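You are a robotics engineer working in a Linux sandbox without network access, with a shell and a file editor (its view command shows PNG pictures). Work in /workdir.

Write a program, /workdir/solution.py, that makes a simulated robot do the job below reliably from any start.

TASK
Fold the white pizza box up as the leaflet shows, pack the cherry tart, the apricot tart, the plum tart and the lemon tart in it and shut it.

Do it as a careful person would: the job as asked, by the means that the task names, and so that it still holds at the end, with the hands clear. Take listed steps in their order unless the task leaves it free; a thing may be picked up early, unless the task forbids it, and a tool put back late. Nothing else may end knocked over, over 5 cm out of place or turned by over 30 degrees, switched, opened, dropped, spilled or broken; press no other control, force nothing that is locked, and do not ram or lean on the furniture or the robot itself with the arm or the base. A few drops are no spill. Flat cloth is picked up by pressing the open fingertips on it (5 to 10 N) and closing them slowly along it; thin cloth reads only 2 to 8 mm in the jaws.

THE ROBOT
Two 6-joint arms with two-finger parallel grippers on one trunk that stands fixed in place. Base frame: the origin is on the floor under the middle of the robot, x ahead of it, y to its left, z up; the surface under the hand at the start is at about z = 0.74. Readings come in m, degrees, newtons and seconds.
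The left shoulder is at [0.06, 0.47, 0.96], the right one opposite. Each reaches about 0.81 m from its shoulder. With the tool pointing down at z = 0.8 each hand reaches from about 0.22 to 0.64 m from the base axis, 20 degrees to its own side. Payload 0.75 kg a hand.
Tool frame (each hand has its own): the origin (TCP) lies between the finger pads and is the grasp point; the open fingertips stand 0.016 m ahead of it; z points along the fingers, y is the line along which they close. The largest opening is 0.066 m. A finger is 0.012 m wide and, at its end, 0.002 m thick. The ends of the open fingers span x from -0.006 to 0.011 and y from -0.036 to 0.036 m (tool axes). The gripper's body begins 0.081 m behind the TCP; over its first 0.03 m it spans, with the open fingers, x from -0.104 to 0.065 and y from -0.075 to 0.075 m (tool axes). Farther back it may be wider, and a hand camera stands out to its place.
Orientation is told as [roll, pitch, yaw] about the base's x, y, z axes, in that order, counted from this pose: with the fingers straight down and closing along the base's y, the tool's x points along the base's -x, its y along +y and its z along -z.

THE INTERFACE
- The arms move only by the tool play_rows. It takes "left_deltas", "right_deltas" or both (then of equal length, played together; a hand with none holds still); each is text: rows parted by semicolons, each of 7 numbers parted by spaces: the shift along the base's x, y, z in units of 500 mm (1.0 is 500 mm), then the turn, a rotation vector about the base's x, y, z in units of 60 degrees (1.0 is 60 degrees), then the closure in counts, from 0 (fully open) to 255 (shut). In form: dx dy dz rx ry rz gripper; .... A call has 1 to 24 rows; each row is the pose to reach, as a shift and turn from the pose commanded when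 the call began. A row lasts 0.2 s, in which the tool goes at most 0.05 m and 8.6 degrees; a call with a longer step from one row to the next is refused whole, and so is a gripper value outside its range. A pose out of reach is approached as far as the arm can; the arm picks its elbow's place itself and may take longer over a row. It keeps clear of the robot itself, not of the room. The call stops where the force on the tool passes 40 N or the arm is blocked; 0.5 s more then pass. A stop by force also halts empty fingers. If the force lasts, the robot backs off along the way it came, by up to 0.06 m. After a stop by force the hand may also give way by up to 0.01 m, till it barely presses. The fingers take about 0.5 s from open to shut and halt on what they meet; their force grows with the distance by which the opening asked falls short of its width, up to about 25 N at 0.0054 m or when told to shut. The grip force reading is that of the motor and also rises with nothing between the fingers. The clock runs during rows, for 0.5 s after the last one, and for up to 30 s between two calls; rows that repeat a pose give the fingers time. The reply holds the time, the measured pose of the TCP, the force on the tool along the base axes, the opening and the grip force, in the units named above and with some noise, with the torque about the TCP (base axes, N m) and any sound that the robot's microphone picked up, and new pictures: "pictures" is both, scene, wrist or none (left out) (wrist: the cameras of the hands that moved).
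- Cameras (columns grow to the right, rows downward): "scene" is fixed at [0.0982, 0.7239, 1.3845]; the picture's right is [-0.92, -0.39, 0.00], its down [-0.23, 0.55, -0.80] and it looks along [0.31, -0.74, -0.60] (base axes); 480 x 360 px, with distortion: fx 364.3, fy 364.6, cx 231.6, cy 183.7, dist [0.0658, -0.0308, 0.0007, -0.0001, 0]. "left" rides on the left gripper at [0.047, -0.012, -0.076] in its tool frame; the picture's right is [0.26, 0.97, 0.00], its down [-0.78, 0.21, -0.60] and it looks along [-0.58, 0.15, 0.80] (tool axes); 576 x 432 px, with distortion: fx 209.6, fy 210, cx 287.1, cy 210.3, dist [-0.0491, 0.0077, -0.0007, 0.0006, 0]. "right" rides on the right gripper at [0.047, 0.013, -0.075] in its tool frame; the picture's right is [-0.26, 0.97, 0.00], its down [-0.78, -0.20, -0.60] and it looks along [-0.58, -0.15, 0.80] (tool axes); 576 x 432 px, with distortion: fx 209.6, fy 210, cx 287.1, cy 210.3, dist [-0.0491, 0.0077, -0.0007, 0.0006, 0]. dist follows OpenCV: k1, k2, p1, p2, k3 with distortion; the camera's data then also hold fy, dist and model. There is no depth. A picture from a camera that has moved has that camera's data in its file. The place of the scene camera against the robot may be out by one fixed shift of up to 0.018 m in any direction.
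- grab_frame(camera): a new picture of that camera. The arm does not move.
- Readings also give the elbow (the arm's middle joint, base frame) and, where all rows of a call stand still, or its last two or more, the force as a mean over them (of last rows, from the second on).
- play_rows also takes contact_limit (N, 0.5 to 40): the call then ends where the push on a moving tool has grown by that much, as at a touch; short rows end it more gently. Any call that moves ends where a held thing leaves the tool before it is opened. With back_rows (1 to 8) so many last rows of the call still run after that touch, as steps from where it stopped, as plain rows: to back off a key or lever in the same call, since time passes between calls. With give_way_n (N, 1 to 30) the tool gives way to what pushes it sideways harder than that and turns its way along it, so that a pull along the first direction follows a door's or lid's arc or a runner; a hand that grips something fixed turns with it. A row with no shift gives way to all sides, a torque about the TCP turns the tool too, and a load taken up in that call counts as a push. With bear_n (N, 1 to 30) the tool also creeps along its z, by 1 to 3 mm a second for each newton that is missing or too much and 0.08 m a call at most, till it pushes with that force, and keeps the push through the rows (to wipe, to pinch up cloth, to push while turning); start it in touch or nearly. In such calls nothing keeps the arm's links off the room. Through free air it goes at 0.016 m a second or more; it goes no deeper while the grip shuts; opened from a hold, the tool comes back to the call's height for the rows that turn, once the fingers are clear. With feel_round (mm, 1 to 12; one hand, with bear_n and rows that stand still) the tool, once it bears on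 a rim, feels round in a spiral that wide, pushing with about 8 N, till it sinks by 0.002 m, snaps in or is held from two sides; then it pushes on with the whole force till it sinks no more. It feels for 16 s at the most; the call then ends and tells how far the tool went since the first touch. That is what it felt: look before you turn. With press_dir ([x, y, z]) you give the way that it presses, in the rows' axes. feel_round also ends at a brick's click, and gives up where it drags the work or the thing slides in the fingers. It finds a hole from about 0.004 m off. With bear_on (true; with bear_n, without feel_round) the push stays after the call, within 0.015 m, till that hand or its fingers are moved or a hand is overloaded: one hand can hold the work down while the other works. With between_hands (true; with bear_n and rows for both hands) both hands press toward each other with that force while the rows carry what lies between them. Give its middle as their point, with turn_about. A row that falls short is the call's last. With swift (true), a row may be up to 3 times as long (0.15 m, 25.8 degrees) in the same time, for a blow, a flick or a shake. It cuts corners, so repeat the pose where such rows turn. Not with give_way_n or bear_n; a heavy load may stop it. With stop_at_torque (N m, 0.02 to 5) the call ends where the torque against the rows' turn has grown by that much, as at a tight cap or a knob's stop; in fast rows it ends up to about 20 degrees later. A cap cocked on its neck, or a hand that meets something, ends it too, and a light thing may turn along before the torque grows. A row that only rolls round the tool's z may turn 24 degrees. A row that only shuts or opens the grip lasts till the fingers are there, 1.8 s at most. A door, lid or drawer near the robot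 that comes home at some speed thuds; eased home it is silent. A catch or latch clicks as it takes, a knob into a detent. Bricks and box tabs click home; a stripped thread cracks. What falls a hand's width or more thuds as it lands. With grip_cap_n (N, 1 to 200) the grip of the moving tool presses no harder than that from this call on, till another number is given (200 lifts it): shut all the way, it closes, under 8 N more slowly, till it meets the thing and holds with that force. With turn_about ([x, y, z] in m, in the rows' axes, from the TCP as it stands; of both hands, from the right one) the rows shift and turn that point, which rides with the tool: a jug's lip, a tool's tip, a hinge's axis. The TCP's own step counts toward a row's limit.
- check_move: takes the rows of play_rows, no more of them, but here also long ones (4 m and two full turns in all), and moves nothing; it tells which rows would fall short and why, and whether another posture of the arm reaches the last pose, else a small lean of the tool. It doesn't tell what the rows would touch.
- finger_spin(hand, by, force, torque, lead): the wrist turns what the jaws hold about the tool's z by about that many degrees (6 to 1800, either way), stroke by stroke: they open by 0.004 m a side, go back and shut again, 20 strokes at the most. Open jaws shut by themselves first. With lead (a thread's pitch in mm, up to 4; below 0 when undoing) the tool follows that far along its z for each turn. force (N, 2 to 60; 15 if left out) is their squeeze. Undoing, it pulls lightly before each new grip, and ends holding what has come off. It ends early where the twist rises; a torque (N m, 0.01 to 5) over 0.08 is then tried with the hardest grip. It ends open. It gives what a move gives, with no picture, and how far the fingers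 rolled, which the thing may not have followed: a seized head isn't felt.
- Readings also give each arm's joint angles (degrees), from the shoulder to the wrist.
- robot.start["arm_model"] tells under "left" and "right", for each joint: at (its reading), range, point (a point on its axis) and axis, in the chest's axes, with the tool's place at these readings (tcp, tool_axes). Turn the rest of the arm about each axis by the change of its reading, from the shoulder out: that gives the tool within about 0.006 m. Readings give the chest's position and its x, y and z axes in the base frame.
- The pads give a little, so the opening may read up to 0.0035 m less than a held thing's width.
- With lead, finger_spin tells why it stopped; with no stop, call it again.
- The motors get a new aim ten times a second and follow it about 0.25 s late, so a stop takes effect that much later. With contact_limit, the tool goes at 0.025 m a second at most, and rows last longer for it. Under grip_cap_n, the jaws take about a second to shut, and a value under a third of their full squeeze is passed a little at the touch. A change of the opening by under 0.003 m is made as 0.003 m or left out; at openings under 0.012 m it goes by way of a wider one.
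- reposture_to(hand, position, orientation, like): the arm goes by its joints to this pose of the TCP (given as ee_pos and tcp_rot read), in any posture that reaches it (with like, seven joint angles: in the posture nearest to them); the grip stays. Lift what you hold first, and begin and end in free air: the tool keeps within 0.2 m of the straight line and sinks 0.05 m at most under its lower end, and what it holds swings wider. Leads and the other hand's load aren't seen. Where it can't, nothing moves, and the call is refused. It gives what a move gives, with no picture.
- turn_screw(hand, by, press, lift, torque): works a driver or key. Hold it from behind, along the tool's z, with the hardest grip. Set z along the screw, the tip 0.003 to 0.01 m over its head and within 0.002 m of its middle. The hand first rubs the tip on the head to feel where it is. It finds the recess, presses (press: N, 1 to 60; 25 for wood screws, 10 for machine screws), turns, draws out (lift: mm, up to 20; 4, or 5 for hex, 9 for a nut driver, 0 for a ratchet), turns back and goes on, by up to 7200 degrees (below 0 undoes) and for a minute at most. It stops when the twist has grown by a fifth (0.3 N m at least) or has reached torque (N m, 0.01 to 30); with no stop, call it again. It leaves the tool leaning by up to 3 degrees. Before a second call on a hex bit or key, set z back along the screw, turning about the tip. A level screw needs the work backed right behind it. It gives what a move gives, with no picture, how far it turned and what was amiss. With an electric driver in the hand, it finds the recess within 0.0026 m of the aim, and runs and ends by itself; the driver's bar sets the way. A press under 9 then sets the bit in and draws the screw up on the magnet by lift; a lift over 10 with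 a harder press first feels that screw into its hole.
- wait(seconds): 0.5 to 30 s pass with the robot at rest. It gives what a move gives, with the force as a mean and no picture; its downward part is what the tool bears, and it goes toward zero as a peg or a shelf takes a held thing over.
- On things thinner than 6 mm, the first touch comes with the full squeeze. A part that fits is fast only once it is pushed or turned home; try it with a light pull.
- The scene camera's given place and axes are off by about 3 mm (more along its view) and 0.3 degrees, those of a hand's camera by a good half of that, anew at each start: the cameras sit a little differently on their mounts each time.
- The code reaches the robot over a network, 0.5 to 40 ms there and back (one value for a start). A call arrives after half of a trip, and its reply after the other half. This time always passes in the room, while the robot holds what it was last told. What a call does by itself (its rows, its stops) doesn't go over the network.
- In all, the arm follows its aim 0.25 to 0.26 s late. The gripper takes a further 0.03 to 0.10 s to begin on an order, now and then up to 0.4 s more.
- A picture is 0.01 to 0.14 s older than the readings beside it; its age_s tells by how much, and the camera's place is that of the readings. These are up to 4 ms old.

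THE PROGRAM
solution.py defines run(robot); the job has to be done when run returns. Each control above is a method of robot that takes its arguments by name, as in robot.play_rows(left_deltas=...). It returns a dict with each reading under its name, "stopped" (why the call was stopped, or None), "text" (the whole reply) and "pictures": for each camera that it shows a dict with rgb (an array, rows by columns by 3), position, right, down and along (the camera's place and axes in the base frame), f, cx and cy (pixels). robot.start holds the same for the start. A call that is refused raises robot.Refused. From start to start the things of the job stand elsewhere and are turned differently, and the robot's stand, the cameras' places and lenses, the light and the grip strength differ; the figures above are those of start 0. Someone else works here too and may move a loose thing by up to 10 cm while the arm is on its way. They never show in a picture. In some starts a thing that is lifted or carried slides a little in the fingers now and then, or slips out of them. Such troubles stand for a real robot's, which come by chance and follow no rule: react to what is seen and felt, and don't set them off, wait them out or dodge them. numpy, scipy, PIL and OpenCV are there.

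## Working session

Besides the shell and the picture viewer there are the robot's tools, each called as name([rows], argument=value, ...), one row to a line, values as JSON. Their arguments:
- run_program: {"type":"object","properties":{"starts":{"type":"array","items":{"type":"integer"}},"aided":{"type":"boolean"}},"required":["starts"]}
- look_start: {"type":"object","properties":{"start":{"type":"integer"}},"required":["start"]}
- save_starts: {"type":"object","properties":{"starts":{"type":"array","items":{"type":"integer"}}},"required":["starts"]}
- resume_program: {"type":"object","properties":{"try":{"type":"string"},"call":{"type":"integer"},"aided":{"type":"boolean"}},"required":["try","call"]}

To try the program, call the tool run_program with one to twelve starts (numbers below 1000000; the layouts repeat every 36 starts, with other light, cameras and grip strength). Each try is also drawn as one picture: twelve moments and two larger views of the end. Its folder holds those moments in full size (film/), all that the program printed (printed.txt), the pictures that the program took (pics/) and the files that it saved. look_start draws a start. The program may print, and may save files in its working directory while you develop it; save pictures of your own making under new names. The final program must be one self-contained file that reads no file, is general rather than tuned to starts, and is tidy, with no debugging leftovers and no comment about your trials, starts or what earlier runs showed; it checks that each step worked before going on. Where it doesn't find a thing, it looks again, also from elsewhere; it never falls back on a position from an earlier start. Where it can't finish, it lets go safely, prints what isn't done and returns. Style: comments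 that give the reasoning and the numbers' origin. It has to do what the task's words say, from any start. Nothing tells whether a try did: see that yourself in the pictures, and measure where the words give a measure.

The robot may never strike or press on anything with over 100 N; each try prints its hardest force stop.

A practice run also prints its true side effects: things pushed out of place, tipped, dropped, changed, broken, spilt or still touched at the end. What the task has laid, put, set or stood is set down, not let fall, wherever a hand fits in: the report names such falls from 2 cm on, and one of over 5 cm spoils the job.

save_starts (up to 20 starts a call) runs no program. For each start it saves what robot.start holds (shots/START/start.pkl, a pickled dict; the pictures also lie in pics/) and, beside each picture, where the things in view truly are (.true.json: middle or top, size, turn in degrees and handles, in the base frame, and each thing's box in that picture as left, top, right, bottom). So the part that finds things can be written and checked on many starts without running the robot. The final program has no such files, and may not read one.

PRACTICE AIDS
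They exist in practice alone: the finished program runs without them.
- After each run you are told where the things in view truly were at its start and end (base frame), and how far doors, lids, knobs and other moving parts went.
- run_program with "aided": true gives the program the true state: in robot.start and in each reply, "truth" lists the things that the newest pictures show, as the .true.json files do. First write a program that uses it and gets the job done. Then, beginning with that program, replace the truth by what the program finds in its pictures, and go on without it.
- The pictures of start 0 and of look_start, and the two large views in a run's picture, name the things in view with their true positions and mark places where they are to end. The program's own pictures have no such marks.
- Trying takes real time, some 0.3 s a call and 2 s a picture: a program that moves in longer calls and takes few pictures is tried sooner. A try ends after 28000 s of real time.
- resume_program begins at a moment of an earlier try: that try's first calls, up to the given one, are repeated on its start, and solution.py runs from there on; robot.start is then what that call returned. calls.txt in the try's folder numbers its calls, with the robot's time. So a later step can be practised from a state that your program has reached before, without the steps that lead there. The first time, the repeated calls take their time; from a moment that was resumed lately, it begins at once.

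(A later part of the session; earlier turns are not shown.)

```bash
cd /workdir && ls -la . src w runs && cat src/a_arm.py
```

```text
.:
total 44
drwxr-xr-x  8 agent agent 4096 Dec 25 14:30 .
drwxr-xr-x 22 root  root  4096 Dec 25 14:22 ..
drwxr-xr-x  2 agent agent 4096 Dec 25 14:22 pics
drwxr-xr-x 10 agent agent 4096 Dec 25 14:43 runs
drwxr-xr-x 38 agent agent 4096 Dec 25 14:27 shots
-rw-r--r--  1 agent agent 7523 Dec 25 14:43 solution.py
drwxr-xr-x  2 agent agent 4096 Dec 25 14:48 src
drwxr-xr-x  3 agent agent 4096 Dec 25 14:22 start0
drwxr-xr-x  2 agent agent 4096 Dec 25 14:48 w

runs:
total 40
drwxr-xr-x 10 agent agent 4096 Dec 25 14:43 .
drwxr-xr-x  8 agent agent 4096 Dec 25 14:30 ..
drwxr-xr-x  4 agent agent 4096 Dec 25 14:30 003_start0
drwxr-xr-x  4 agent agent 4096 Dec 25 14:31 004_start0
drwxr-xr-x  4 agent agent 4096 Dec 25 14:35 005_start0
drwxr-xr-x  4 agent agent 4096 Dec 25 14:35 005_start14
drwxr-xr-x  4 agent agent 4096 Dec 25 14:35 005_start18
drwxr-xr-x  4 agent agent 4096 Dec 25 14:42 006_start0
drwxr-xr-x  4 agent agent 4096 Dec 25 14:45 007_start1
drwxr-xr-x  4 agent agent 4096 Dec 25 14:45 007_start2

src:
total 48
drwxr-xr-x 2 agent agent  4096 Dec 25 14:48 .
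drwxr-xr-x 8 agent agent  4096 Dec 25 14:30 ..
-rw-r--r-- 1 agent agent  6071 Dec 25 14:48 a_arm.py
-rw-r--r-- 1 agent agent  5407 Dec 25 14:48 b_box.py
-rw-r--r-- 1 agent agent 16113 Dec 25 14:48 c_see.py
-rw-r--r-- 1 agent agent  1715 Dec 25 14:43 e1.py
-rw-r--r-- 1 agent agent  3219 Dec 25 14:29 lib0.py

w:
total 22996
drwxr-xr-x 2 agent agent    4096 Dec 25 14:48 .
drwxr-xr-x 8 agent agent    4096 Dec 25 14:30 ..
-rw-r--r-- 1 agent agent 2096816 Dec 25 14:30 a.png
-rw-r--r-- 1 agent agent 2119880 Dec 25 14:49 b.png
-rw-r--r-- 1 agent agent   14443 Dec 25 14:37 cal.pkl
-rw-r--r-- 1 agent agent     767 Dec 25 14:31 cam.py
-rw-r--r-- 1 agent agent     781 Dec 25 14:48 dbgview.py
-rw-r--r-- 1 agent agent     955 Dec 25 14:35 dump.py
-rw-r--r-- 1 agent agent    1421 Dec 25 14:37 err.py
-rw-r--r-- 1 agent agent    1769 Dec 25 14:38 err2.py
-rw-r--r-- 1 agent agent    1665 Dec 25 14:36 fing.py
-rw-r--r-- 1 agent agent    3843 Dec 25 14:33 fit0.py
-rw-r--r-- 1 agent agent    4955 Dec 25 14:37 fit1.py
-rw-r--r-- 1 agent agent    1234 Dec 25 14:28 geo.py
-rw-r--r-- 1 agent agent    1313 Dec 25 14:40 lag.py
-rw-r--r-- 1 agent agent     916 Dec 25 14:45 lag2.py
-rw-r--r-- 1 agent agent  466076 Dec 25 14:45 left.png
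-rw-r--r-- 1 agent agent    7770 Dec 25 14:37 o.txt
-rw-r--r-- 1 agent agent     911 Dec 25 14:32 rect.py
-rw-r--r-- 1 agent agent  442564 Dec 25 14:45 right.png
-rw-r--r-- 1 agent agent 2122679 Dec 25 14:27 s0_left.png
-rw-r--r-- 1 agent agent 1819560 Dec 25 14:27 s0_right.png
-rw-r--r-- 1 agent agent 1354380 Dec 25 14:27 s0_scene.png
-rw-r--r-- 1 agent agent 1937566 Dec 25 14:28 s14_scene.png
-rw-r--r-- 1 agent agent 1872960 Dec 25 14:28 s18_scene.png
-rw-r--r-- 1 agent agent 3057406 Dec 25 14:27 scenes0.png
-rw-r--r-- 1 agent agent 3053525 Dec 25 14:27 scenes1.png
-rw-r--r-- 1 agent agent 3079231 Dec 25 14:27 scenes2.png
-rw-r--r-- 1 agent agent    1123 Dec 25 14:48 t1.py
-rw-r--r-- 1 agent agent     490 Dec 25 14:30 tile.py
-rw-r--r-- 1 agent agent    1170 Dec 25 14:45 tips.py
import numpy as np
import cv2
from scipy.ndimage import gaussian_filter1d, map_coordinates
from scipy.spatial.transform import Rotation

MM = 0.001
DEG = np.pi / 180
UP = np.array([0.0, 0.0, 1.0])
HANDS = ("left", "right")
TABLE = 0.74                            # height of the work surface
DOWNWARD = np.diag([-1.0, 1.0, -1.0])   # tool axes at roll = pitch = yaw = 0
JOINTS = [0, 1, 3, 4, 5, 6]             # the third of the seven readings is a dummy


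def unit(v):
    return np.asarray(v, float) / np.linalg.norm(v)


def skew(v):
    return np.array([[0, -v[2], v[1]], [v[2], 0, -v[0]], [-v[1], v[0], 0]])


def turn(v):
    """Rotation matrix of a rotation vector."""
    angle = np.sqrt(v[0] ** 2 + v[1] ** 2 + v[2] ** 2)
    k = skew(v) / max(angle, 1e-12)
    return np.eye(3) + np.sin(angle) * k + (1 - np.cos(angle)) * k @ k


def turn_of(R):
    return Rotation.from_matrix(R).as_rotvec()


def tool_axes(reading):
    return Rotation.from_euler("xyz", reading, degrees=True).as_matrix() @ DOWNWARD


class Chain:
    """Kinematics of one arm; joint angles are in radians."""

    def __init__(self, model, chest):
        self.axis = [unit(model["axis"][j]) for j in JOINTS]
        self.point = [np.add(model["point"][j], chest) for j in JOINTS]
        self.zero = np.radians(model["at"])[JOINTS]
        self.limits = np.radians(model["range"])[JOINTS]
        self.tcp = np.add(model["tcp"], chest)
        self.tool = Rotation.from_matrix(np.transpose(model["tool_axes"])).as_matrix()

    def forward(self, q):
        """TCP, tool axes, and each joint's axis and place."""
        R, t, axes, points = np.eye(3), np.zeros(3), [], []
        for axis, point, angle in zip(self.axis, self.point, q - self.zero):
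            axes.append(R @ axis)
            points.append(R @ point + t)
            R = R @ turn(axis * angle)
            t = points[-1] - R @ point
        return R @ self.tcp + t, R @ self.tool, np.array(axes), np.array(points)

    def inverse(self, p, R, q):
        """Joint angles near q for a pose, and by how much they miss it (m)."""
        q = np.array(q, float)
        for _ in range(40):
            p1, R1, axes, points = self.forward(q)
            error = np.r_[p - p1, 0.2 * turn_of(R @ R1.T)]
            if np.abs(error).max() < 2e-6:
                break
            J = np.vstack([np.cross(axes, p1 - points).T, 0.2 * axes.T])
            step = np.linalg.solve(J.T @ J + 1e-6 * np.eye(6), J.T @ error)
            q = np.clip(q + step / max(1.0, np.abs(step).max() / 0.3), *self.limits.T)
        return q, np.linalg.norm(error)


TIP = np.array([4.5, 0.0, 16.0]) * MM   # middle of the fingertips in the tool frame
FULL_WIDTH = 0.066

# What is learnt about each arm from the pictures, with the spread expected beforehand:
# joint zero errors, shift and turn of its foot, shift and turn of its camera on the hand,
# and flex of the joints under the hand's weight (per metre of lever).
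ZERO, FOOT_SHIFT, FOOT_TURN = slice(0, 6), slice(6, 9), slice(9, 12)
EYE_SHIFT, EYE_TURN, FLEX = slice(12, 15), slice(15, 18), slice(18, 24)
ARM_SPREAD = np.r_[np.array([1, 1, 1, 2.5, 2, 3.5]) * DEG, [5 * MM] * 3, [0.5 * DEG] * 3,
                   [1.8 * MM] * 3, [0.2 * DEG] * 3, np.array([0.01, 2, 2, 8, 5, 0.01]) * DEG]


def levers(p, R, axes, points):
    """Lever of the hand's weight (0.12 m behind the TCP) about each joint."""
    return np.einsum("ij,ij->i", np.cross(p - 0.12 * R[:, 2] - points, -UP), axes)


class Arm:
    """One arm: its readings, and the map between them and the true pose of the hand."""

    def __init__(self, name, start, errors):
        self.name = name
        self.chain = Chain(start["arm_model"][name], start["chest position"])
        self.errors = errors            # view into the estimator's state
        self.read(start)
        self.goal = self.q.copy()       # joint angles last aimed at
        self.sent = self.chain.forward(self.q)[:2]      # pose last commanded
        self.way = np.zeros(6)          # direction in which each joint last turned
        self.trim = np.zeros((2, 6))    # learnt extra lead per direction and joint
        self.opening = self.width       # opening last asked for

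    def read(self, reply):
        self.reading = np.array(reply[self.name + "_ee_pos"]), tool_axes(reply[self.name + "_tcp_rot"])
        near = np.radians(reply[self.name + "_joint angles"])[JOINTS]
        self.q = self.chain.inverse(*self.reading, near)[0]
        self.width = reply[self.name + "_width"]

    def true_pose(self, q, slack=0.0):
        """Like Chain.forward, with the learnt errors applied."""
        e, foot = self.errors, self.chain.point[0]
        p, R, axes, points = self.chain.forward(q + e[ZERO] + slack + e[FLEX] * levers(*self.chain.forward(q)))
        T = turn(e[FOOT_TURN])
        shift = foot + e[FOOT_SHIFT]
        return T @ (p - foot) + shift, T @ R, axes @ T.T, (points - foot) @ T.T + shift

    def tip_pose(self, q=None):
        p, R = self.true_pose(self.q if q is None else q)[:2]
        return p + R @ TIP, R

    def joints_for(self, tip, R, near):
        """Readings at which the fingertips truly are at this pose, and the miss (m)."""
        e, foot = self.errors, self.chain.point[0]
        T = turn(e[FOOT_TURN]).T
        q, miss = self.chain.inverse(T @ (tip - R @ TIP - foot - e[FOOT_SHIFT]) + foot, T @ R, near + e[ZERO])
        return q - e[ZERO] - e[FLEX] * levers(*self.chain.forward(q - e[ZERO])), miss

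    def lead(self, q, way):
        """How far the command must lie beyond q for the joints to arrive at q.

        A soft joint sags under the hand's weight and trails by its friction, which at the
        shoulder grows with the load. The figures are measured, in degrees.
        """
        lever = levers(*self.chain.forward(q))
        sag = np.array([0, 3.05, 1.1, 6, 2, 0]) * lever
        friction = np.array([0.18, 0.5 + 1.4 * abs(lever[1]), 0.45, 0.2, 0.2, 0.2])
        trim = self.trim.mean(0) + way * (self.trim[1] - self.trim[0]) / 2
        return (way * friction - sag) * DEG + trim
```

```bash
cd /workdir && cat src/b_box.py src/c_see.py
```

```text
# ---------------------------------------------------------------------------------------------
# The box. Its frame lies in the middle of the floor, half way through the card, with y toward
# the lid. All figures are millimetres measured on the flat blank; "+" and "-" name the two
# halves along x.

CARD = 2.8 * MM
SIDES = (-1, 1)


def strip(half, y0, y1):
    return [(-half, y0), (half, y0), (half, y1), (-half, y1)]


def make_panels():
    """name -> (parent, point on the hinge, hinge axis, convex outline)."""
    panels = {
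        "floor": (None, (0, 0), (1, 0), strip(91.5, -96.6, 96.6)),
        "front": ("floor", (0, -96.6), (-1, 0), strip(91.5, -144.6, -96.6)),
        "top": ("front", (0, -144.6), (-1, 0), strip(88.5, -151.4, -144.6)),
        "inner": ("top", (0, -151.4), (-1, 0), [(-87, -199), (87, -199), (88.4, -151.4), (-88.4, -151.4)]),
        "back": ("floor", (0, 96.6), (1, 0), strip(91.5, 96.6, 144.6)),
        "lid": ("back", (0, 144.6), (1, 0), strip(86.9, 144.6, 327.4)),
        "flap": ("lid", (0, 327.4), (1, 0), [(-82, 327.4), (82, 327.4), (72, 367), (-72, 367)]),
    }
    for s in SIDES:
        def mirrored(points):
            return [(s * x, y) for x, y in points][::s]
        side = named("side", s)
        panels[side] = ("floor", (s * 91.5, 0), (0, -s), mirrored(
            [(91.5, -93.2), (139.5, -93.2), (139.5, 93.2), (91.5, 93.2)]))
        panels[named("front ear", s)] = (side, (0, -93.2), (-1, 0), mirrored(
            [(94, -154), (129.5, -154), (137.8, -132), (137.8, -93.2), (94, -93.2)]))
        panels[named("back ear", s)] = (side, (0, 93.2), (1, 0), mirrored(
            [(94, 93.2), (138, 93.2), (138, 127), (128.6, 147.2), (94, 147.2)]))
        panels[named("wing", s)] = ("lid", (s * 86.9, 0), (0, -s), mirrored(
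            [(86.9, 149), (99, 153), (112, 166.5), (127, 193.5), (127, 304.3), (86.9, 321)]))
    return {name: (parent, np.r_[point, 0] * MM, np.r_[axis, 0.0], np.array(outline) * MM)
            for name, (parent, point, axis, outline) in panels.items()}


def named(part, s):
    return part + ("+" if s > 0 else "-")


PANELS = make_panels()
NAMES = list(PANELS)


def lineage(name):
    return [] if name == "floor" else lineage(PANELS[name][0]) + [name]


def panel_frames(R, origin, angles):
    """name -> (R, t) that carries a point of the flat blank to its place; angles by NAMES."""
    frames = {"floor": (R, origin)}
    for name, angle in zip(NAMES[1:], angles[1:]):
        parent, point, axis, _ = PANELS[name]
        Rp, tp = frames[parent]
        Rc = Rp @ turn(axis * angle)
        frames[name] = Rc, tp + Rp @ point - Rc @ point
    return frames


def outline_edges(outline):
    """Start, direction, outward normal and length of each edge of an anticlockwise outline."""
    step = np.roll(outline, -1, 0) - outline
    length = np.linalg.norm(step, axis=1)
    along = step / length[:, None]
    return outline, along, along[:, ::-1] * [1, -1], length


EDGES = {name: outline_edges(PANELS[name][3]) for name in NAMES}


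def on_hinge(name, point):
    _, origin, axis, _ = PANELS[name]
    return name != "floor" and abs(np.cross(axis, np.r_[point, 0] - origin)[2]) < 0.1 * MM


def make_marks():
    """Points along the lines that show in a picture: (panel, point, outward normal, kind)."""
    marks = []
    for k, name in enumerate(NAMES[1:], 1):
        children = [c for c in NAMES if PANELS[c][0] == name]
        for start, along, out, length in zip(*EDGES[name]):
            middle = start + along * length / 2
            if length < 15 * MM or any(on_hinge(c, middle) for c in children):
                continue
            kind = HINGE if on_hinge(name, middle) else CUT
            for t in np.linspace(4 * MM, length - 4 * MM, max(2, int(length / (5.5 * MM)))):
                point = start + along * t
                if name == "inner" and out[1] < -0.9:       # two tabs stand out by 3 mm
                    if min(abs(abs(point[0]) - x * MM) for x in (33.5, 67.5)) < 3 * MM:
                        continue
                    point = point + out * 3 * MM * (33.5 * MM < abs(point[0]) < 67.5 * MM)
                marks.append((k, *point, 0, *out, 0, kind))
    for x in np.arange(38, 66, 4.5):                        # the two slots in the floor
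        marks += [(0, s * x * MM, -89.8 * MM, 0, 0, 1, 0, SLOT) for s in SIDES]
    marks = np.array(marks)
    return marks[:, 0].astype(int), marks[:, 1:4], marks[:, 4:7], marks[:, 7].astype(int)


CUT, HINGE, SLOT = range(3)
MARK_PANEL, MARK_POINT, MARK_OUT, MARK_KIND = make_marks()
MOVED_BY = np.array([[hinge in lineage(name) for hinge in NAMES] for name in NAMES])


def first_hit(frames, eye, points):
    """Panel that the ray from eye through each point meets first (-1: none), and how far off."""
    rays = points - eye
    rays = rays / np.linalg.norm(rays, axis=1)[:, None]
    which, reach = np.full(len(rays), -1), np.full(len(rays), np.inf)
    for k, name in enumerate(NAMES):
        R, t = frames[name]
        origin, local = R.T @ (eye - t), rays @ R
        far = -origin[2] / np.where(np.abs(local[:, 2]) < 1e-6, 1e-6, local[:, 2])
        start, _, out, _ = EDGES[name]
        outside = ((origin[:2] + far[:, None] * local[:, :2]) @ out.T - (start * out).sum(1)).max(1)
        hit = (far > 0) & (far < reach) & (outside < 0)
        which[hit], reach[hit] = k, far[hit]
    return which, reach


# ---------------------------------------------------------------------------------------------
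# Seeing. One Kalman filter holds the errors of both arms and of the scene camera, the place of
# the box and the angle of each fold. Every picture corrects it by the card's edges.

def block(xs, ys, zs):
    return np.array([(x, y, z) for x in xs for y in ys for z in zs]) * MM


def finger_corners(width, s):
    """Corners of a finger in the tool frame: a wedge that thickens toward its root."""
    w = width / 2 / MM
    levels = [((-0.5, 9.5), (0, 2.5), 16), ((-12, 25), (2, 21), -36), ((-17, 32), (3, 25), -49), ((-19, 27), (4, 26), -68)]
    return np.vstack([block(xs, [s * (w + y) for y in ys], [z]) for xs, ys, z in levels])


def arm_solids(arm):
    """Corner points of convex solids that cover an arm: fingers first."""
    p, R, _, points = arm.true_pose(arm.q)
    hand = [finger_corners(arm.width, s) for s in SIDES] + [
        block((-35, 35), (-70, 70), (-70, -125)), block((-110, 65), (-25, 25), (-75, -135)),
        block((-35, 35), (-35, 35), (-125, -225))]
    cube = block((-45, 45), (-45, 45), (-45, 45))
    links = [np.vstack([points[a] + cube, points[b] + cube]) for a, b in ((0, 1), (1, 2), (2, 4))]
    return [solid @ R.T + p for solid in hand] + links


class View:
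    """One picture with its lens; the camera's pose comes from the filter."""

    def __init__(self, name, picture, arm=None):
        self.name, self.picture, self.arm = name, picture, arm
        self.rgb = picture["rgb"]
        self.shade = np.log(cv2.GaussianBlur(self.rgb.mean(2).astype(np.float32), (0, 0), 0.7) + 12)
        self.focal = np.array([picture["f"], picture.get("fy", picture["f"])])
        self.centre = np.array([picture["cx"], picture["cy"]])
        self.dist = np.array(picture.get("dist", np.zeros(5)), float)
        axes = Rotation.from_matrix(np.column_stack([picture[k] for k in ("right", "down", "along")])).as_matrix()
        self.told = np.array(picture["position"], float), axes
        self.eye, self.axes = self.told
        self.slack = np.zeros(6)        # play in the joints, for this picture alone
        if arm:
            self.q, (p, R) = arm.q.copy(), arm.reading
            self.mount = R.T @ (self.eye - p), R.T @ axes

    def project(self, points):
        """Pixels of points, and whether each lies before the camera and in the picture."""
        local = (points - self.eye) @ self.axes
        xy = local[:, :2] / np.maximum(local[:, 2:], 0.004)
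        r2 = (xy ** 2).sum(1, keepdims=True)
        k1, k2, p1, p2, k3 = self.dist
        r = np.minimum(r2, 3.5 if self.arm else 1.0)    # the lens model holds only so far out
        cross = 2 * xy[:, :1] * xy[:, 1:]
        tangential = (r2 == r) * (cross * [p1, p2] + (r + 2 * xy ** 2) * [p2, p1])
        pixels = (xy * (1 + r * (k1 + r * (k2 + r * k3))) + tangential) * self.focal + self.centre
        inside = (pixels > 3).all(1) & (pixels < np.array(self.shade.shape[::-1]) - 4).all(1)
        return pixels, inside & (local[:, 2] > 0.02)

    def rays(self, pixels):
        K = np.array([[self.focal[0], 0, self.centre[0]], [0, self.focal[1], self.centre[1]], [0, 0, 1]])
        xy = cv2.undistortPointsIter(np.array(pixels, float).reshape(-1, 1, 2), K, self.dist,
                                     None, None, (cv2.TERM_CRITERIA_COUNT, 20, 0)).reshape(-1, 2)
        return np.column_stack([xy, np.ones(len(xy))]) @ self.axes.T

    def on_level(self, pixels, z):
        rays = self.rays(pixels)
        return self.eye + rays * ((z - self.eye[2]) / np.minimum(rays[:, 2], -1e-3))[:, None]

    def hide(self, solids):
        """Mark the pixels behind these solids as unusable."""
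        mask = np.zeros(self.shade.shape, np.uint8)
        for corners in solids:
            depth = (corners - self.eye) @ self.axes[:, 2] - 0.005
            a, b = np.nonzero((depth[:, None] > 0) & (depth[None] <= 0))
            cuts = corners[a] + (corners[b] - corners[a]) * (depth[a] / (depth[a] - depth[b]))[:, None]
            front = np.vstack([corners[depth > 0], cuts])
            if len(front) > 2:
                # straight edges bend in the lens, so points between the corners count too
                between = np.vstack([(front[:, None] * t + front[None] * (1 - t)).reshape(-1, 3) for t in (0.25, 0.5)])
                pixels = np.clip(self.project(between)[0], -20000, 20000)
                cv2.fillConvexPoly(mask, cv2.convexHull(pixels.astype(np.int32)), 1)
        if self.arm:
            mask[int(0.8 * len(mask)):] = 1             # the finger rail
        self.hidden = cv2.dilate(mask, np.ones((11, 11) if self.arm else (5, 5), np.uint8))

    def across(self, points, along):
        """Pixels, image normals, and pixels per metre across lines through these points."""
        pixels, seen = self.project(points)
        slopes = np.stack([(self.project(points + 1e-4 * e)[0] - pixels) / 1e-4 for e in np.eye(3)], 2)
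        tangent = np.einsum("nij,nj->ni", slopes, along)
        normal = tangent[:, ::-1] * [1, -1] / (np.linalg.norm(tangent, axis=1)[:, None] + 1e-9)
        return pixels, seen, normal, np.einsum("ni,nij->nj", normal, slopes), np.linalg.norm(tangent, axis=1)

    def profiles(self, pixels, normal, half):
        """Brightness (log) across lines in half-pixel steps, and where it may be used."""
        steps = np.arange(-half, half + 0.1, 0.5)
        rows, cols = (pixels[:, i:i + 1] + normal[:, i:i + 1] * steps for i in (1, 0))
        shade = sum(map_coordinates(self.shade, [rows + d * normal[:, :1], cols - d * normal[:, 1:]],
                                    order=1, mode="nearest") for d in (-2, 0, 2)) / 3
        return steps, shade, map_coordinates(self.hidden, [rows, cols], order=0, cval=1) == 0


def peak(steps, score, strength):
    """Place of each row's highest score, refined on the parabola through its strength."""
    k = np.clip(score.argmax(1), 1, len(steps) - 2)
    a, b, c = (strength[np.arange(len(k)), k + d] for d in (-1, 0, 1))
    bend = np.minimum(a - 2 * b + c, -1e-9)
    found = (score[np.arange(len(k)), k] > 0) & (b >= a) & (b >= c)
    return steps[k] + np.clip(0.25 * (a - c) / bend, -0.25, 0.25), b, found


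ARM_STATE = {"left": slice(0, 24), "right": slice(24, 48)}
SCENE, PLACE, TILT, FOLDS = slice(48, 54), slice(54, 57), slice(57, 60), slice(60, 60 + len(NAMES))
SIZE = FOLDS.stop
YAW = TILT.start + 2


class World:
    def __init__(self, start):
        self.x = np.zeros(SIZE)
        self.x[PLACE.start + 2] = TABLE + CARD / 2
        self.P = np.diag(np.r_[ARM_SPREAD, ARM_SPREAD, [10 * MM] * 3, [0.3 * DEG] * 3, 0.02, 0.02, 0.3 * MM,
                               0.05 * DEG, 0.05 * DEG, 3 * DEG, [0.2 * DEG] * len(NAMES)] ** 2)
        self.arms = {hand: Arm(hand, start, self.x[ARM_STATE[hand]]) for hand in HANDS}

    # ---- the box as now believed

    def box_axes(self):
        return turn(np.r_[self.x[TILT][:2], 0]) @ turn(UP * self.x[YAW])

    def at(self, x, y, z=0.0):
        """Base-frame point for millimetres in the box's frame, z counted from the table."""
        return np.r_[self.x[PLACE][:2], TABLE] + self.towards(x, y, z) * MM

    def towards(self, x, y, z=0.0):
        return turn(UP * self.x[YAW]) @ np.array([x, y, z], float)

    def local(self, point):
        return turn(UP * self.x[YAW]).T @ (point - self.at(0, 0)) / MM

    def angle(self, name):
        return self.x[FOLDS][NAMES.index(name)] / DEG

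    def doubt(self, name):
        k = FOLDS.start + NAMES.index(name)
        return np.sqrt(self.P[k, k]) / DEG

    def frames(self, **angles):
        folds = self.x[FOLDS].copy()
        for name, angle in angles.items():
            folds[NAMES.index(name)] = angle * DEG
        return panel_frames(self.box_axes(), self.x[PLACE], folds)

    def reset(self, k, value, spread):
        self.x[k] = value
        self.P[k, :] = self.P[:, k] = 0
        self.P[k, k] = spread ** 2

    def expect(self, name, angle, spread):
        self.reset(FOLDS.start + NAMES.index(name), angle * DEG, spread * DEG)

    def loosen(self, shift, yaw, fold=0.0):
        """Allow for the box having slid (mm, degrees) and for its raised folds having crept."""
        for k, spread in ((PLACE.start, shift * MM), (PLACE.start + 1, shift * MM), (YAW, yaw * DEG)):
            self.P[k, k] += spread ** 2
        for k in range(FOLDS.start, SIZE):
            self.P[k, k] += (fold * DEG) ** 2 * (abs(self.x[k]) > 3 * DEG)

    # ---- cameras

    def view(self, name, picture):
        view = View(name, picture, self.arms.get(name))
        self.aim(view)
        solids = {hand: arm_solids(arm) for hand, arm in self.arms.items()}
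        view.hide([s for hand in HANDS for s in (solids[hand][:2] + solids[hand][5:7] if hand == name else solids[hand])])
        return view

    def aim(self, view):
        """Set the view's true pose; return how its shift and turn follow the state and the slack."""
        by_state, by_slack = np.zeros((6, SIZE)), np.zeros((6, 6))
        if view.arm is None:
            view.eye, view.axes = view.told[0] + self.x[SCENE][:3], turn(self.x[SCENE][3:]) @ view.told[1]
            by_state[:, SCENE] = np.eye(6)
            return by_state, by_slack
        arm, e = view.arm, view.arm.errors
        p, R, axes, points = arm.true_pose(view.q, view.slack)
        view.eye, view.axes = p + R @ (view.mount[0] + e[EYE_SHIFT]), R @ turn(e[EYE_TURN]) @ view.mount[1]
        by_slack = np.vstack([np.cross(axes, view.eye - points).T, axes.T])
        J = by_state[:, ARM_STATE[arm.name]]
        J[:, ZERO], J[:, FLEX] = by_slack, by_slack * levers(p, R, axes, points)
        J[:3, FOOT_SHIFT], J[:3, EYE_SHIFT], J[3:, EYE_TURN] = np.eye(3), R, R
        J[:, FOOT_TURN] = np.vstack([-skew(view.eye - points[0]), np.eye(3)])
        return by_state, by_slack

    # ---- measuring

    def marks_in(self, view, frames, chosen=slice(None)):
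        """The marks that this view should show, and what each should look like."""
        panel, kind = MARK_PANEL[chosen], MARK_KIND[chosen]
        Rs, ts = (np.array([frames[name][i] for name in NAMES]) for i in (0, 1))
        R = Rs[panel]
        points = np.einsum("nij,nj->ni", R, MARK_POINT[chosen]) + ts[panel]
        out, face = np.einsum("nij,nj->ni", R, MARK_OUT[chosen]), R[:, :, 2]
        _, seen, normal, slope, stretch = view.across(points, np.cross(face, out))
        scale = np.linalg.norm(slope, axis=1) + 1e-9
        facing = (slope * out).sum(1) / scale
        normal, slope = (v * np.where(facing < 0, -1, 1)[:, None] for v in (normal, slope))
        distance = np.linalg.norm(points - view.eye, axis=1)
        seen &= (np.abs(facing) > 0.08) & (first_hit(frames, view.eye, points)[1] > distance - 4 * MM)
        # the outline of thick card is the edge of whichever face lies farther out in the picture
        rim = points + face * (np.sign((slope * face).sum(1)) * CARD / 2)[:, None]
        beyond = slope / scale[:, None] ** 2
        behind = first_hit(frames, view.eye, rim + 1.5 * beyond)[0]
        clear = (behind < 0) & (first_hit(frames, view.eye, rim + 5 * beyond)[0] < 0)
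        level = (behind >= 0) & (np.abs((Rs[behind, :, 2] * face).sum(1)) > 0.97)
        line = (kind == SLOT) | (kind == HINGE) & level
        step = (behind >= 0) & ~level & ~line
        nearer = points + face * (np.sign(((view.eye - points) * face).sum(1)) * CARD / 2)[:, None]
        points = np.where((line | step & (kind == HINGE))[:, None], nearer, rim)
        pixels = view.project(points)[0]
        # marks that crowd in the picture repeat one another
        weight = np.minimum(1.0, stretch * 5.5 * MM / 7)
        keep = seen & (clear & ~line | line | step)
        marks = dict(panel=panel, kind=kind, points=points, pixels=pixels, normal=normal, slope=slope,
                     clear=clear & ~line, line=line, weight=weight)
        return {key: value[keep] for key, value in marks.items()}

    def strengths(self, view, marks, half):
        """How much each place across the marks looks as it should; 1 is the least that counts."""
        steps, shade, usable = view.profiles(marks["pixels"], marks["normal"], half + 4)
        fall = -2 * gaussian_filter1d(shade, 1.5, axis=1, order=1)
        dip = gaussian_filter1d(shade - shade.mean(1, keepdims=True), 5, axis=1, order=2, truncate=5) * 25
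        slot, clear, line = (m[:, None] for m in (marks["kind"] == SLOT, marks["clear"], marks["line"]))
        # card is over twice as bright as the table; folds and creases differ by a few per cent
        strength = np.where(clear, fall / 0.06, np.where(line, dip / np.where(slot, 0.05, 0.008), np.abs(fall) / 0.012))
        strength[~clear & ~slot & (np.abs(gaussian_filter1d(np.abs(fall), 4, axis=1)) > 0.07)] = 0
        return steps[8:-8], strength[:, 8:-8] * usable[:, 8:-8], usable[:, 8:-8]

    def jacobian(self, view, frames, marks):
        """Change of each mark's place across its line with the state and the view's slack."""
        points, slope = marks["points"], marks["slope"]
        by_state, by_slack = self.aim(view)
        by_camera = -np.hstack([slope, np.cross(points - view.eye, slope)])
        H = by_camera @ by_state
        H[:, PLACE], H[:, TILT] = slope, np.cross(points - self.x[PLACE], slope)
        for k, name in enumerate(NAMES[1:], 1):
            (R, t), (_, point, axis, _) = frames[name], PANELS[name]
            H[:, FOLDS.start + k] = MOVED_BY[marks["panel"], k] * (np.cross(points - R @ point - t, slope) @ (R @ axis))
        return H, by_camera @ by_slack

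    def update(self, views, play=0.3):
        """Fit the state to the views; play is the joints' expected slack in degrees.

        Returns the share of the card's outline against the table that was found in place.
        """
        n = SIZE + 6 * len(views)
        prior = np.zeros((n, n))
        prior[:SIZE, :SIZE], prior[SIZE:, SIZE:] = self.P, np.eye(n - SIZE) * (play * DEG) ** 2
        start, inverse = np.r_[self.x, np.zeros(n - SIZE)], np.linalg.inv(prior)
        state, settled = start.copy(), 0
        # the search band starts as wide as the doubt and narrows to the sharpness of an edge
        for narrow in (1, 0.8, 0.6, 0.45, 0.3, 0.2, 0.12, 0.06, 0, 0):
            frames, information, pull, tally = self.frames(), inverse.copy(), inverse @ (start - state), np.zeros(2)
            for i, view in enumerate(views):
                self.aim(view)
                marks = self.marks_in(view, frames)
                if not len(marks["panel"]):
                    continue
                H = np.zeros((len(marks["panel"]), n))
                H[:, :SIZE], H[:, SIZE + 6 * i:SIZE + 6 * i + 6] = self.jacobian(view, frames, marks)
                band = 1.2 + narrow * np.minimum(np.sqrt(((H @ prior) * H).sum(1)), 16)
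                steps, strength, usable = self.strengths(view, marks, np.ceil(2.5 * band.max()))
                near = np.exp(-0.5 * (steps / (1.5 * band[:, None])) ** 2) * (np.abs(steps) < 2.5 * band[:, None])
                offset, found, ok = peak(steps, np.sqrt(np.maximum(strength, 0)) * (strength > 1) * near, strength)
                sure = marks["clear"] | (marks["kind"] == SLOT)
                ok &= sure | (band < 4)                 # faint lines are mistaken from afar
                noise = np.where(sure, 1.0, 2.5) * np.maximum(1, band / 2)
                weight = ok * marks["weight"] / noise ** 2 / (1 + (offset / band) ** 2) ** 2
                information += (H * weight[:, None]).T @ H
                pull += H.T @ (weight * offset)
                counted = marks["clear"] * usable[:, len(steps) // 2] * marks["weight"]
                tally += (counted * ok * (np.abs(offset) < 1.5)).sum(), counted.sum()
            state += np.linalg.solve(information, pull)
            self.x[:] = state[:SIZE]
            for i, view in enumerate(views):
                view.slack = state[SIZE + 6 * i:SIZE + 6 * i + 6].copy()
        self.P = np.linalg.inv(information)[:SIZE, :SIZE]
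        for view in views:
            self.aim(view)
        return tally[0] / max(tally[1], 10)
```

```bash
cd /workdir && cat src/lib0.py src/e1.py w/t1.py w/dbgview.py w/dump.py && ls start0/pics pics shots/22 shots/22/pics runs/007_start1
```

```text
import time, pickle
import numpy as np, cv2
from scipy.spatial.transform import Rotation as Rot
np.set_printoptions(precision=4, suppress=True, linewidth=200)
R0 = np.diag([-1.0, 1.0, -1.0])
def rpy(r, p, y): return Rot.from_euler('xyz', [r, p, y], degrees=True).as_matrix() @ R0
def to_rpy(R): return Rot.from_matrix(R @ R0.T).as_euler('xyz', degrees=True)
def rotv(v): return Rot.from_rotvec(v).as_matrix()
def logr(R): return Rot.from_matrix(R).as_rotvec()
def unit(v): v = np.asarray(v, float); return v / np.linalg.norm(v)
def frame(z, y):
    z = unit(z); y = unit(np.asarray(y, float) - z * np.dot(y, z)); return np.column_stack([np.cross(y, z), y, z])
class Bot:
    def __init__(s, robot):
        s.r = robot; s.last = robot.start; s.log = []
        s.cmd = {h: s.meas(h) for h in ('left', 'right')}
        s.grip = {h: int(round(255*(1-min(1,s.last[h+'_width']/0.066)))) for h in ('left', 'right')}
        s.n = 0
    def meas(s, h): return np.array(s.last[h + '_ee_pos']), rpy(*s.last[h + '_tcp_rot'])
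    def note(s, rep):
        s.n += 1
        s.last = {**s.last, **rep}
        s.log.append({'rep': rep, 'cmd': dict(s.cmd)})
        return rep
    def move(s, pictures='none', step=0.04, astep=7.0, hold=0, **kw):
        """left=[(p,R,grip),...] waypoints"""
        paths = {h: kw.pop(h) for h in ('left', 'right') if h in kw}
        n = len(next(iter(paths.values())))
        rows = {h: [] for h in paths}
        cur = {h: s.cmd[h] for h in paths}
        for i in range(n):
            k = 1
            for h in paths:
                p, R, g = paths[h][i]
                k = max(k, int(np.ceil(np.linalg.norm(p - cur[h][0]) / step)), int(np.ceil(np.degrees(np.linalg.norm(logr(R @ cur[h][1].T))) / astep)))
            for h in paths:
                p, R, g = paths[h][i]; p0, Ra = cur[h]; w = logr(R @ Ra.T)
                if g is not None: s.grip[h] = g
                for j in range(1, k + 1): rows[h].append((p0 + (np.array(p) - p0) * j / k, rotv(w * j / k) @ Ra, s.grip[h]))
                cur[h] = (np.array(p, float), R)
        for h in rows: rows[h] += [rows[h][-1]] * hold
        N = len(next(iter(rows.values())))
        for a in range(0, N, 24):
            args = {}
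            for h in rows:
                p0, Ra = s.cmd[h]
                args[h + '_deltas'] = '; '.join(' '.join('%.5f' % v for v in [*((p - p0) / 0.5), *(np.degrees(logr(R @ Ra.T)) / 60)]) + ' %d' % g for p, R, g in rows[h][a:a + 24])
                s.cmd[h] = rows[h][a:a + 24][-1][:2]
            if a + 24 >= N and pictures != 'none': args['pictures'] = pictures
            rep = s.note(s.r.play_rows(**args, **kw))
            if rep['stopped']:
                print('STOPPED', rep['stopped'])
                for h in rows: s.cmd[h] = s.meas(h)
                break
        return rep
    def show(s, h, tag=''):
        p, R = s.meas(h)
        print(s.n, tag, h, 't%.1f' % s.last['time'], 'p', p, 'err mm', np.round((p - s.cmd[h][0]) * 1000, 1), 'deg', np.round(np.degrees(logr(R @ s.cmd[h][1].T)), 1), 'F', s.last[h + '_wrist_force'], 'w', s.last[h + '_width'], 'q', s.last[h + '_joint angles'])
    def save(s): pickle.dump({'start': s.r.start, 'log': s.log}, open('log.pkl', 'wb'))
import sys
def run(robot):
    sys.stdout=open('out.txt','w',buffering=1)
    b = Bot(robot); rng=np.random.default_rng(int(robot.start['left_ee_pos'][0]*1e4)); data=[]
    park={'left':np.array([0.28,0.42,1.0]),'right':np.array([0.28,-0.42,1.0])}
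    b.move(left=[(park['left'],rpy(0,0,0),0)],right=[(park['right'],rpy(0,0,0),0)])
    for h,sg in (('left',1),('right',-1)):
        ch=Chain(robot.start['arm_model'][h],robot.start['chest position']); q=np.radians(b.last[h+'_joint angles'])[JOINTS]; n=0
        while n<16:
            R=rpy(rng.uniform(-10,45)*-sg,rng.uniform(-30,30),rng.uniform(-110,20)*sg); p=np.array([rng.uniform(.3,.52),sg*rng.uniform(-.15,.4),rng.uniform(.82,.9)])
            q1,e=ch.inverse(p,R,q)
            if e>1e-4 or q1[2]<35*DEG or q1[4]<25*DEG or q1[4]>110*DEG or abs(q1[3])>100*DEG or abs(q1[5])>150*DEG: continue
            n+=1; d=rng.choice([-1,1],6)*2.0*DEG*np.array([.5,1.2,1.2,1,1,1])
            b.move(**{h:[(*ch.forward(q+(q1-q)*t)[:2],0) for t in (.25,.5,.75,1)]})
            for k in (1,-1):
                qs=[q1+k*d*t for t in (-.5,0,.33,.66,1)]
                r=b.move(**{h:[(*ch.forward(x)[:2],0) for x in qs]})
                qm,e=ch.inverse(*b.meas(h),qs[-1]); data.append((h,qs[-1],np.sign(k*d),qm-qs[-1],ch))
                if 'reach' in r['text'] or r['stopped']: print(r['text'])
            q=qs[-1]
        r=b.note(robot.reposture_to(hand=h,position=list(park[h]),orientation=[0,0,0])); b.cmd[h]=(park[h],rpy(0,0,0)); b.show(h,'repost'); print(r['text'][:200])
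        for dz in (-.04,0): b.move(**{h:[(park[h]+[0,0,dz],rpy(0,0,0),0)]}); b.show(h)
    pickle.dump([(h,q,s,l,ch.forward(q)) for h,q,s,l,ch in data],open('lag.pkl','wb'))
    b.save()
import pickle,time
for f in ('src/a_arm.py','src/b_box.py','src/c_see.py','w/dbgview.py'): exec(open(f).read())
np.set_printoptions(precision=1,suppress=True,linewidth=200)
ims=[]
for s in (0,14,18):
    D=pickle.load(open(f'runs/005_start{s}/log.pkl','rb')); S=D['start']; b=[t for t in S['truth'] if t['name']=='white pizza box'][0]
    W=World(S); W.x[PLACE][:2]=np.array(b['centre'][:2])+[0.01,-0.01]; W.x[YAW]=(b['yaw']+2)*DEG
    t=time.time(); vs=[W.view(n,S['pictures'][n]) for n in ('scene','left','right')]; q=W.update(vs); print(s,q,time.time()-t)
    if s==0: ims+=[overlay(W,v) for v in vs]
    out=[]
    for k,e in enumerate(D['log']):
        for a in W.arms.values(): a.read(e['rep'])
        for n,c in (e['rep'].get('pictures') or {}).items():
            v=W.view(n,c); t0=W.arms[n].tip_pose()[0]; q=W.update([v]); p,R,_,_=W.arms[n].true_pose(v.q,v.slack); out.append('%.2f:%.1f'%(q,np.linalg.norm(p+R@TIP-t0)*1e3))
            if s==0 and k in (2,15,25): ims.append(overlay(W,v))
    print(' '.join(out)); print((W.x[PLACE]-b['centre'])*1e3,W.x[YAW]/DEG-b['yaw'],W.x[FOLDS]/DEG)
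sheet(ims,3,'w/b.png')
def overlay(W,view,scale=1.0):
    im=(255*(view.rgb[:,:,::-1]/255.)**0.75).astype(np.uint8); im[view.hidden>0]=im[view.hidden>0]*0.8+np.array([40,0,0])
    k=scale*576/im.shape[1]; im=cv2.resize(im,None,fx=k,fy=k,interpolation=cv2.INTER_CUBIC)
    m=W.marks_in(view,W.frames())
    for p,c,l in zip(m['pixels'],m['clear'],m['line']):
        if not view.hidden[int(np.clip(p[1],0,view.hidden.shape[0]-1)),int(np.clip(p[0],0,view.hidden.shape[1]-1))]:
            cv2.circle(im,tuple(int(v) for v in ((p+.5)*k-.5)*4),4,(0,0,255) if c else (255,0,0) if l else (0,160,0),-1,cv2.LINE_AA,2)
    return im
def sheet(ims,cols,out):
    ims=list(ims)
    while len(ims)%cols: ims.append(ims[0]*0)
    cv2.imwrite(out,np.vstack([np.hstack(ims[i:i+cols]) for i in range(0,len(ims),cols)]))
import sys,pickle,cv2,numpy as np
# dump.py rundir out scale cols  call[:cam] ...   (call numbers as in log.pkl, 1-based; a-b ranges)
D=pickle.load(open(sys.argv[1]+'/log.pkl','rb')); L=D['log']; out,sc,cols=sys.argv[2],float(sys.argv[3]),int(sys.argv[4]); ims=[]
for a in sys.argv[5:]:
    k,_,cam=a.partition(':'); lo,_,hi=k.partition('-')
    for i in range(int(lo),min(len(L),int(hi or lo))+1):
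        for n,c in ((L[i-1]['rep'] if i else D['start']).get('pictures') or {}).items():
            if cam and n[0] not in cam: continue
            im=cv2.resize(c['rgb'][:,:,::-1],(int(576*sc),int(432*sc)),interpolation=cv2.INTER_CUBIC if sc>1 else cv2.INTER_AREA)
            im=(255*(im/255.)**0.75).astype(np.uint8)
            cv2.putText(im,f"{i} {n} {L[i-1].get('tag','')}",(3,14),0,0.5,(0,255,255),1); ims.append(im)
while len(ims)%cols: ims.append(ims[0]*0)
cv2.imwrite(out,np.vstack([np.hstack(ims[i:i+cols]) for i in range(0,len(ims),cols)]))
pics:

runs/007_start1:
calls.txt
film
film.png
lag.pkl
log.pkl
out.txt
pics
printed.txt
solution.py

shots/22:
pics
start.pkl

shots/22/pics:
000_left.json
000_left.png
000_left.true.json
000_right.json
000_right.png
000_right.true.json
000_scene.json
000_scene.png
000_scene.true.json

start0/pics:
000_left.json
000_left.png
000_right.json
000_right.png
000_scene.json
000_scene.png
```

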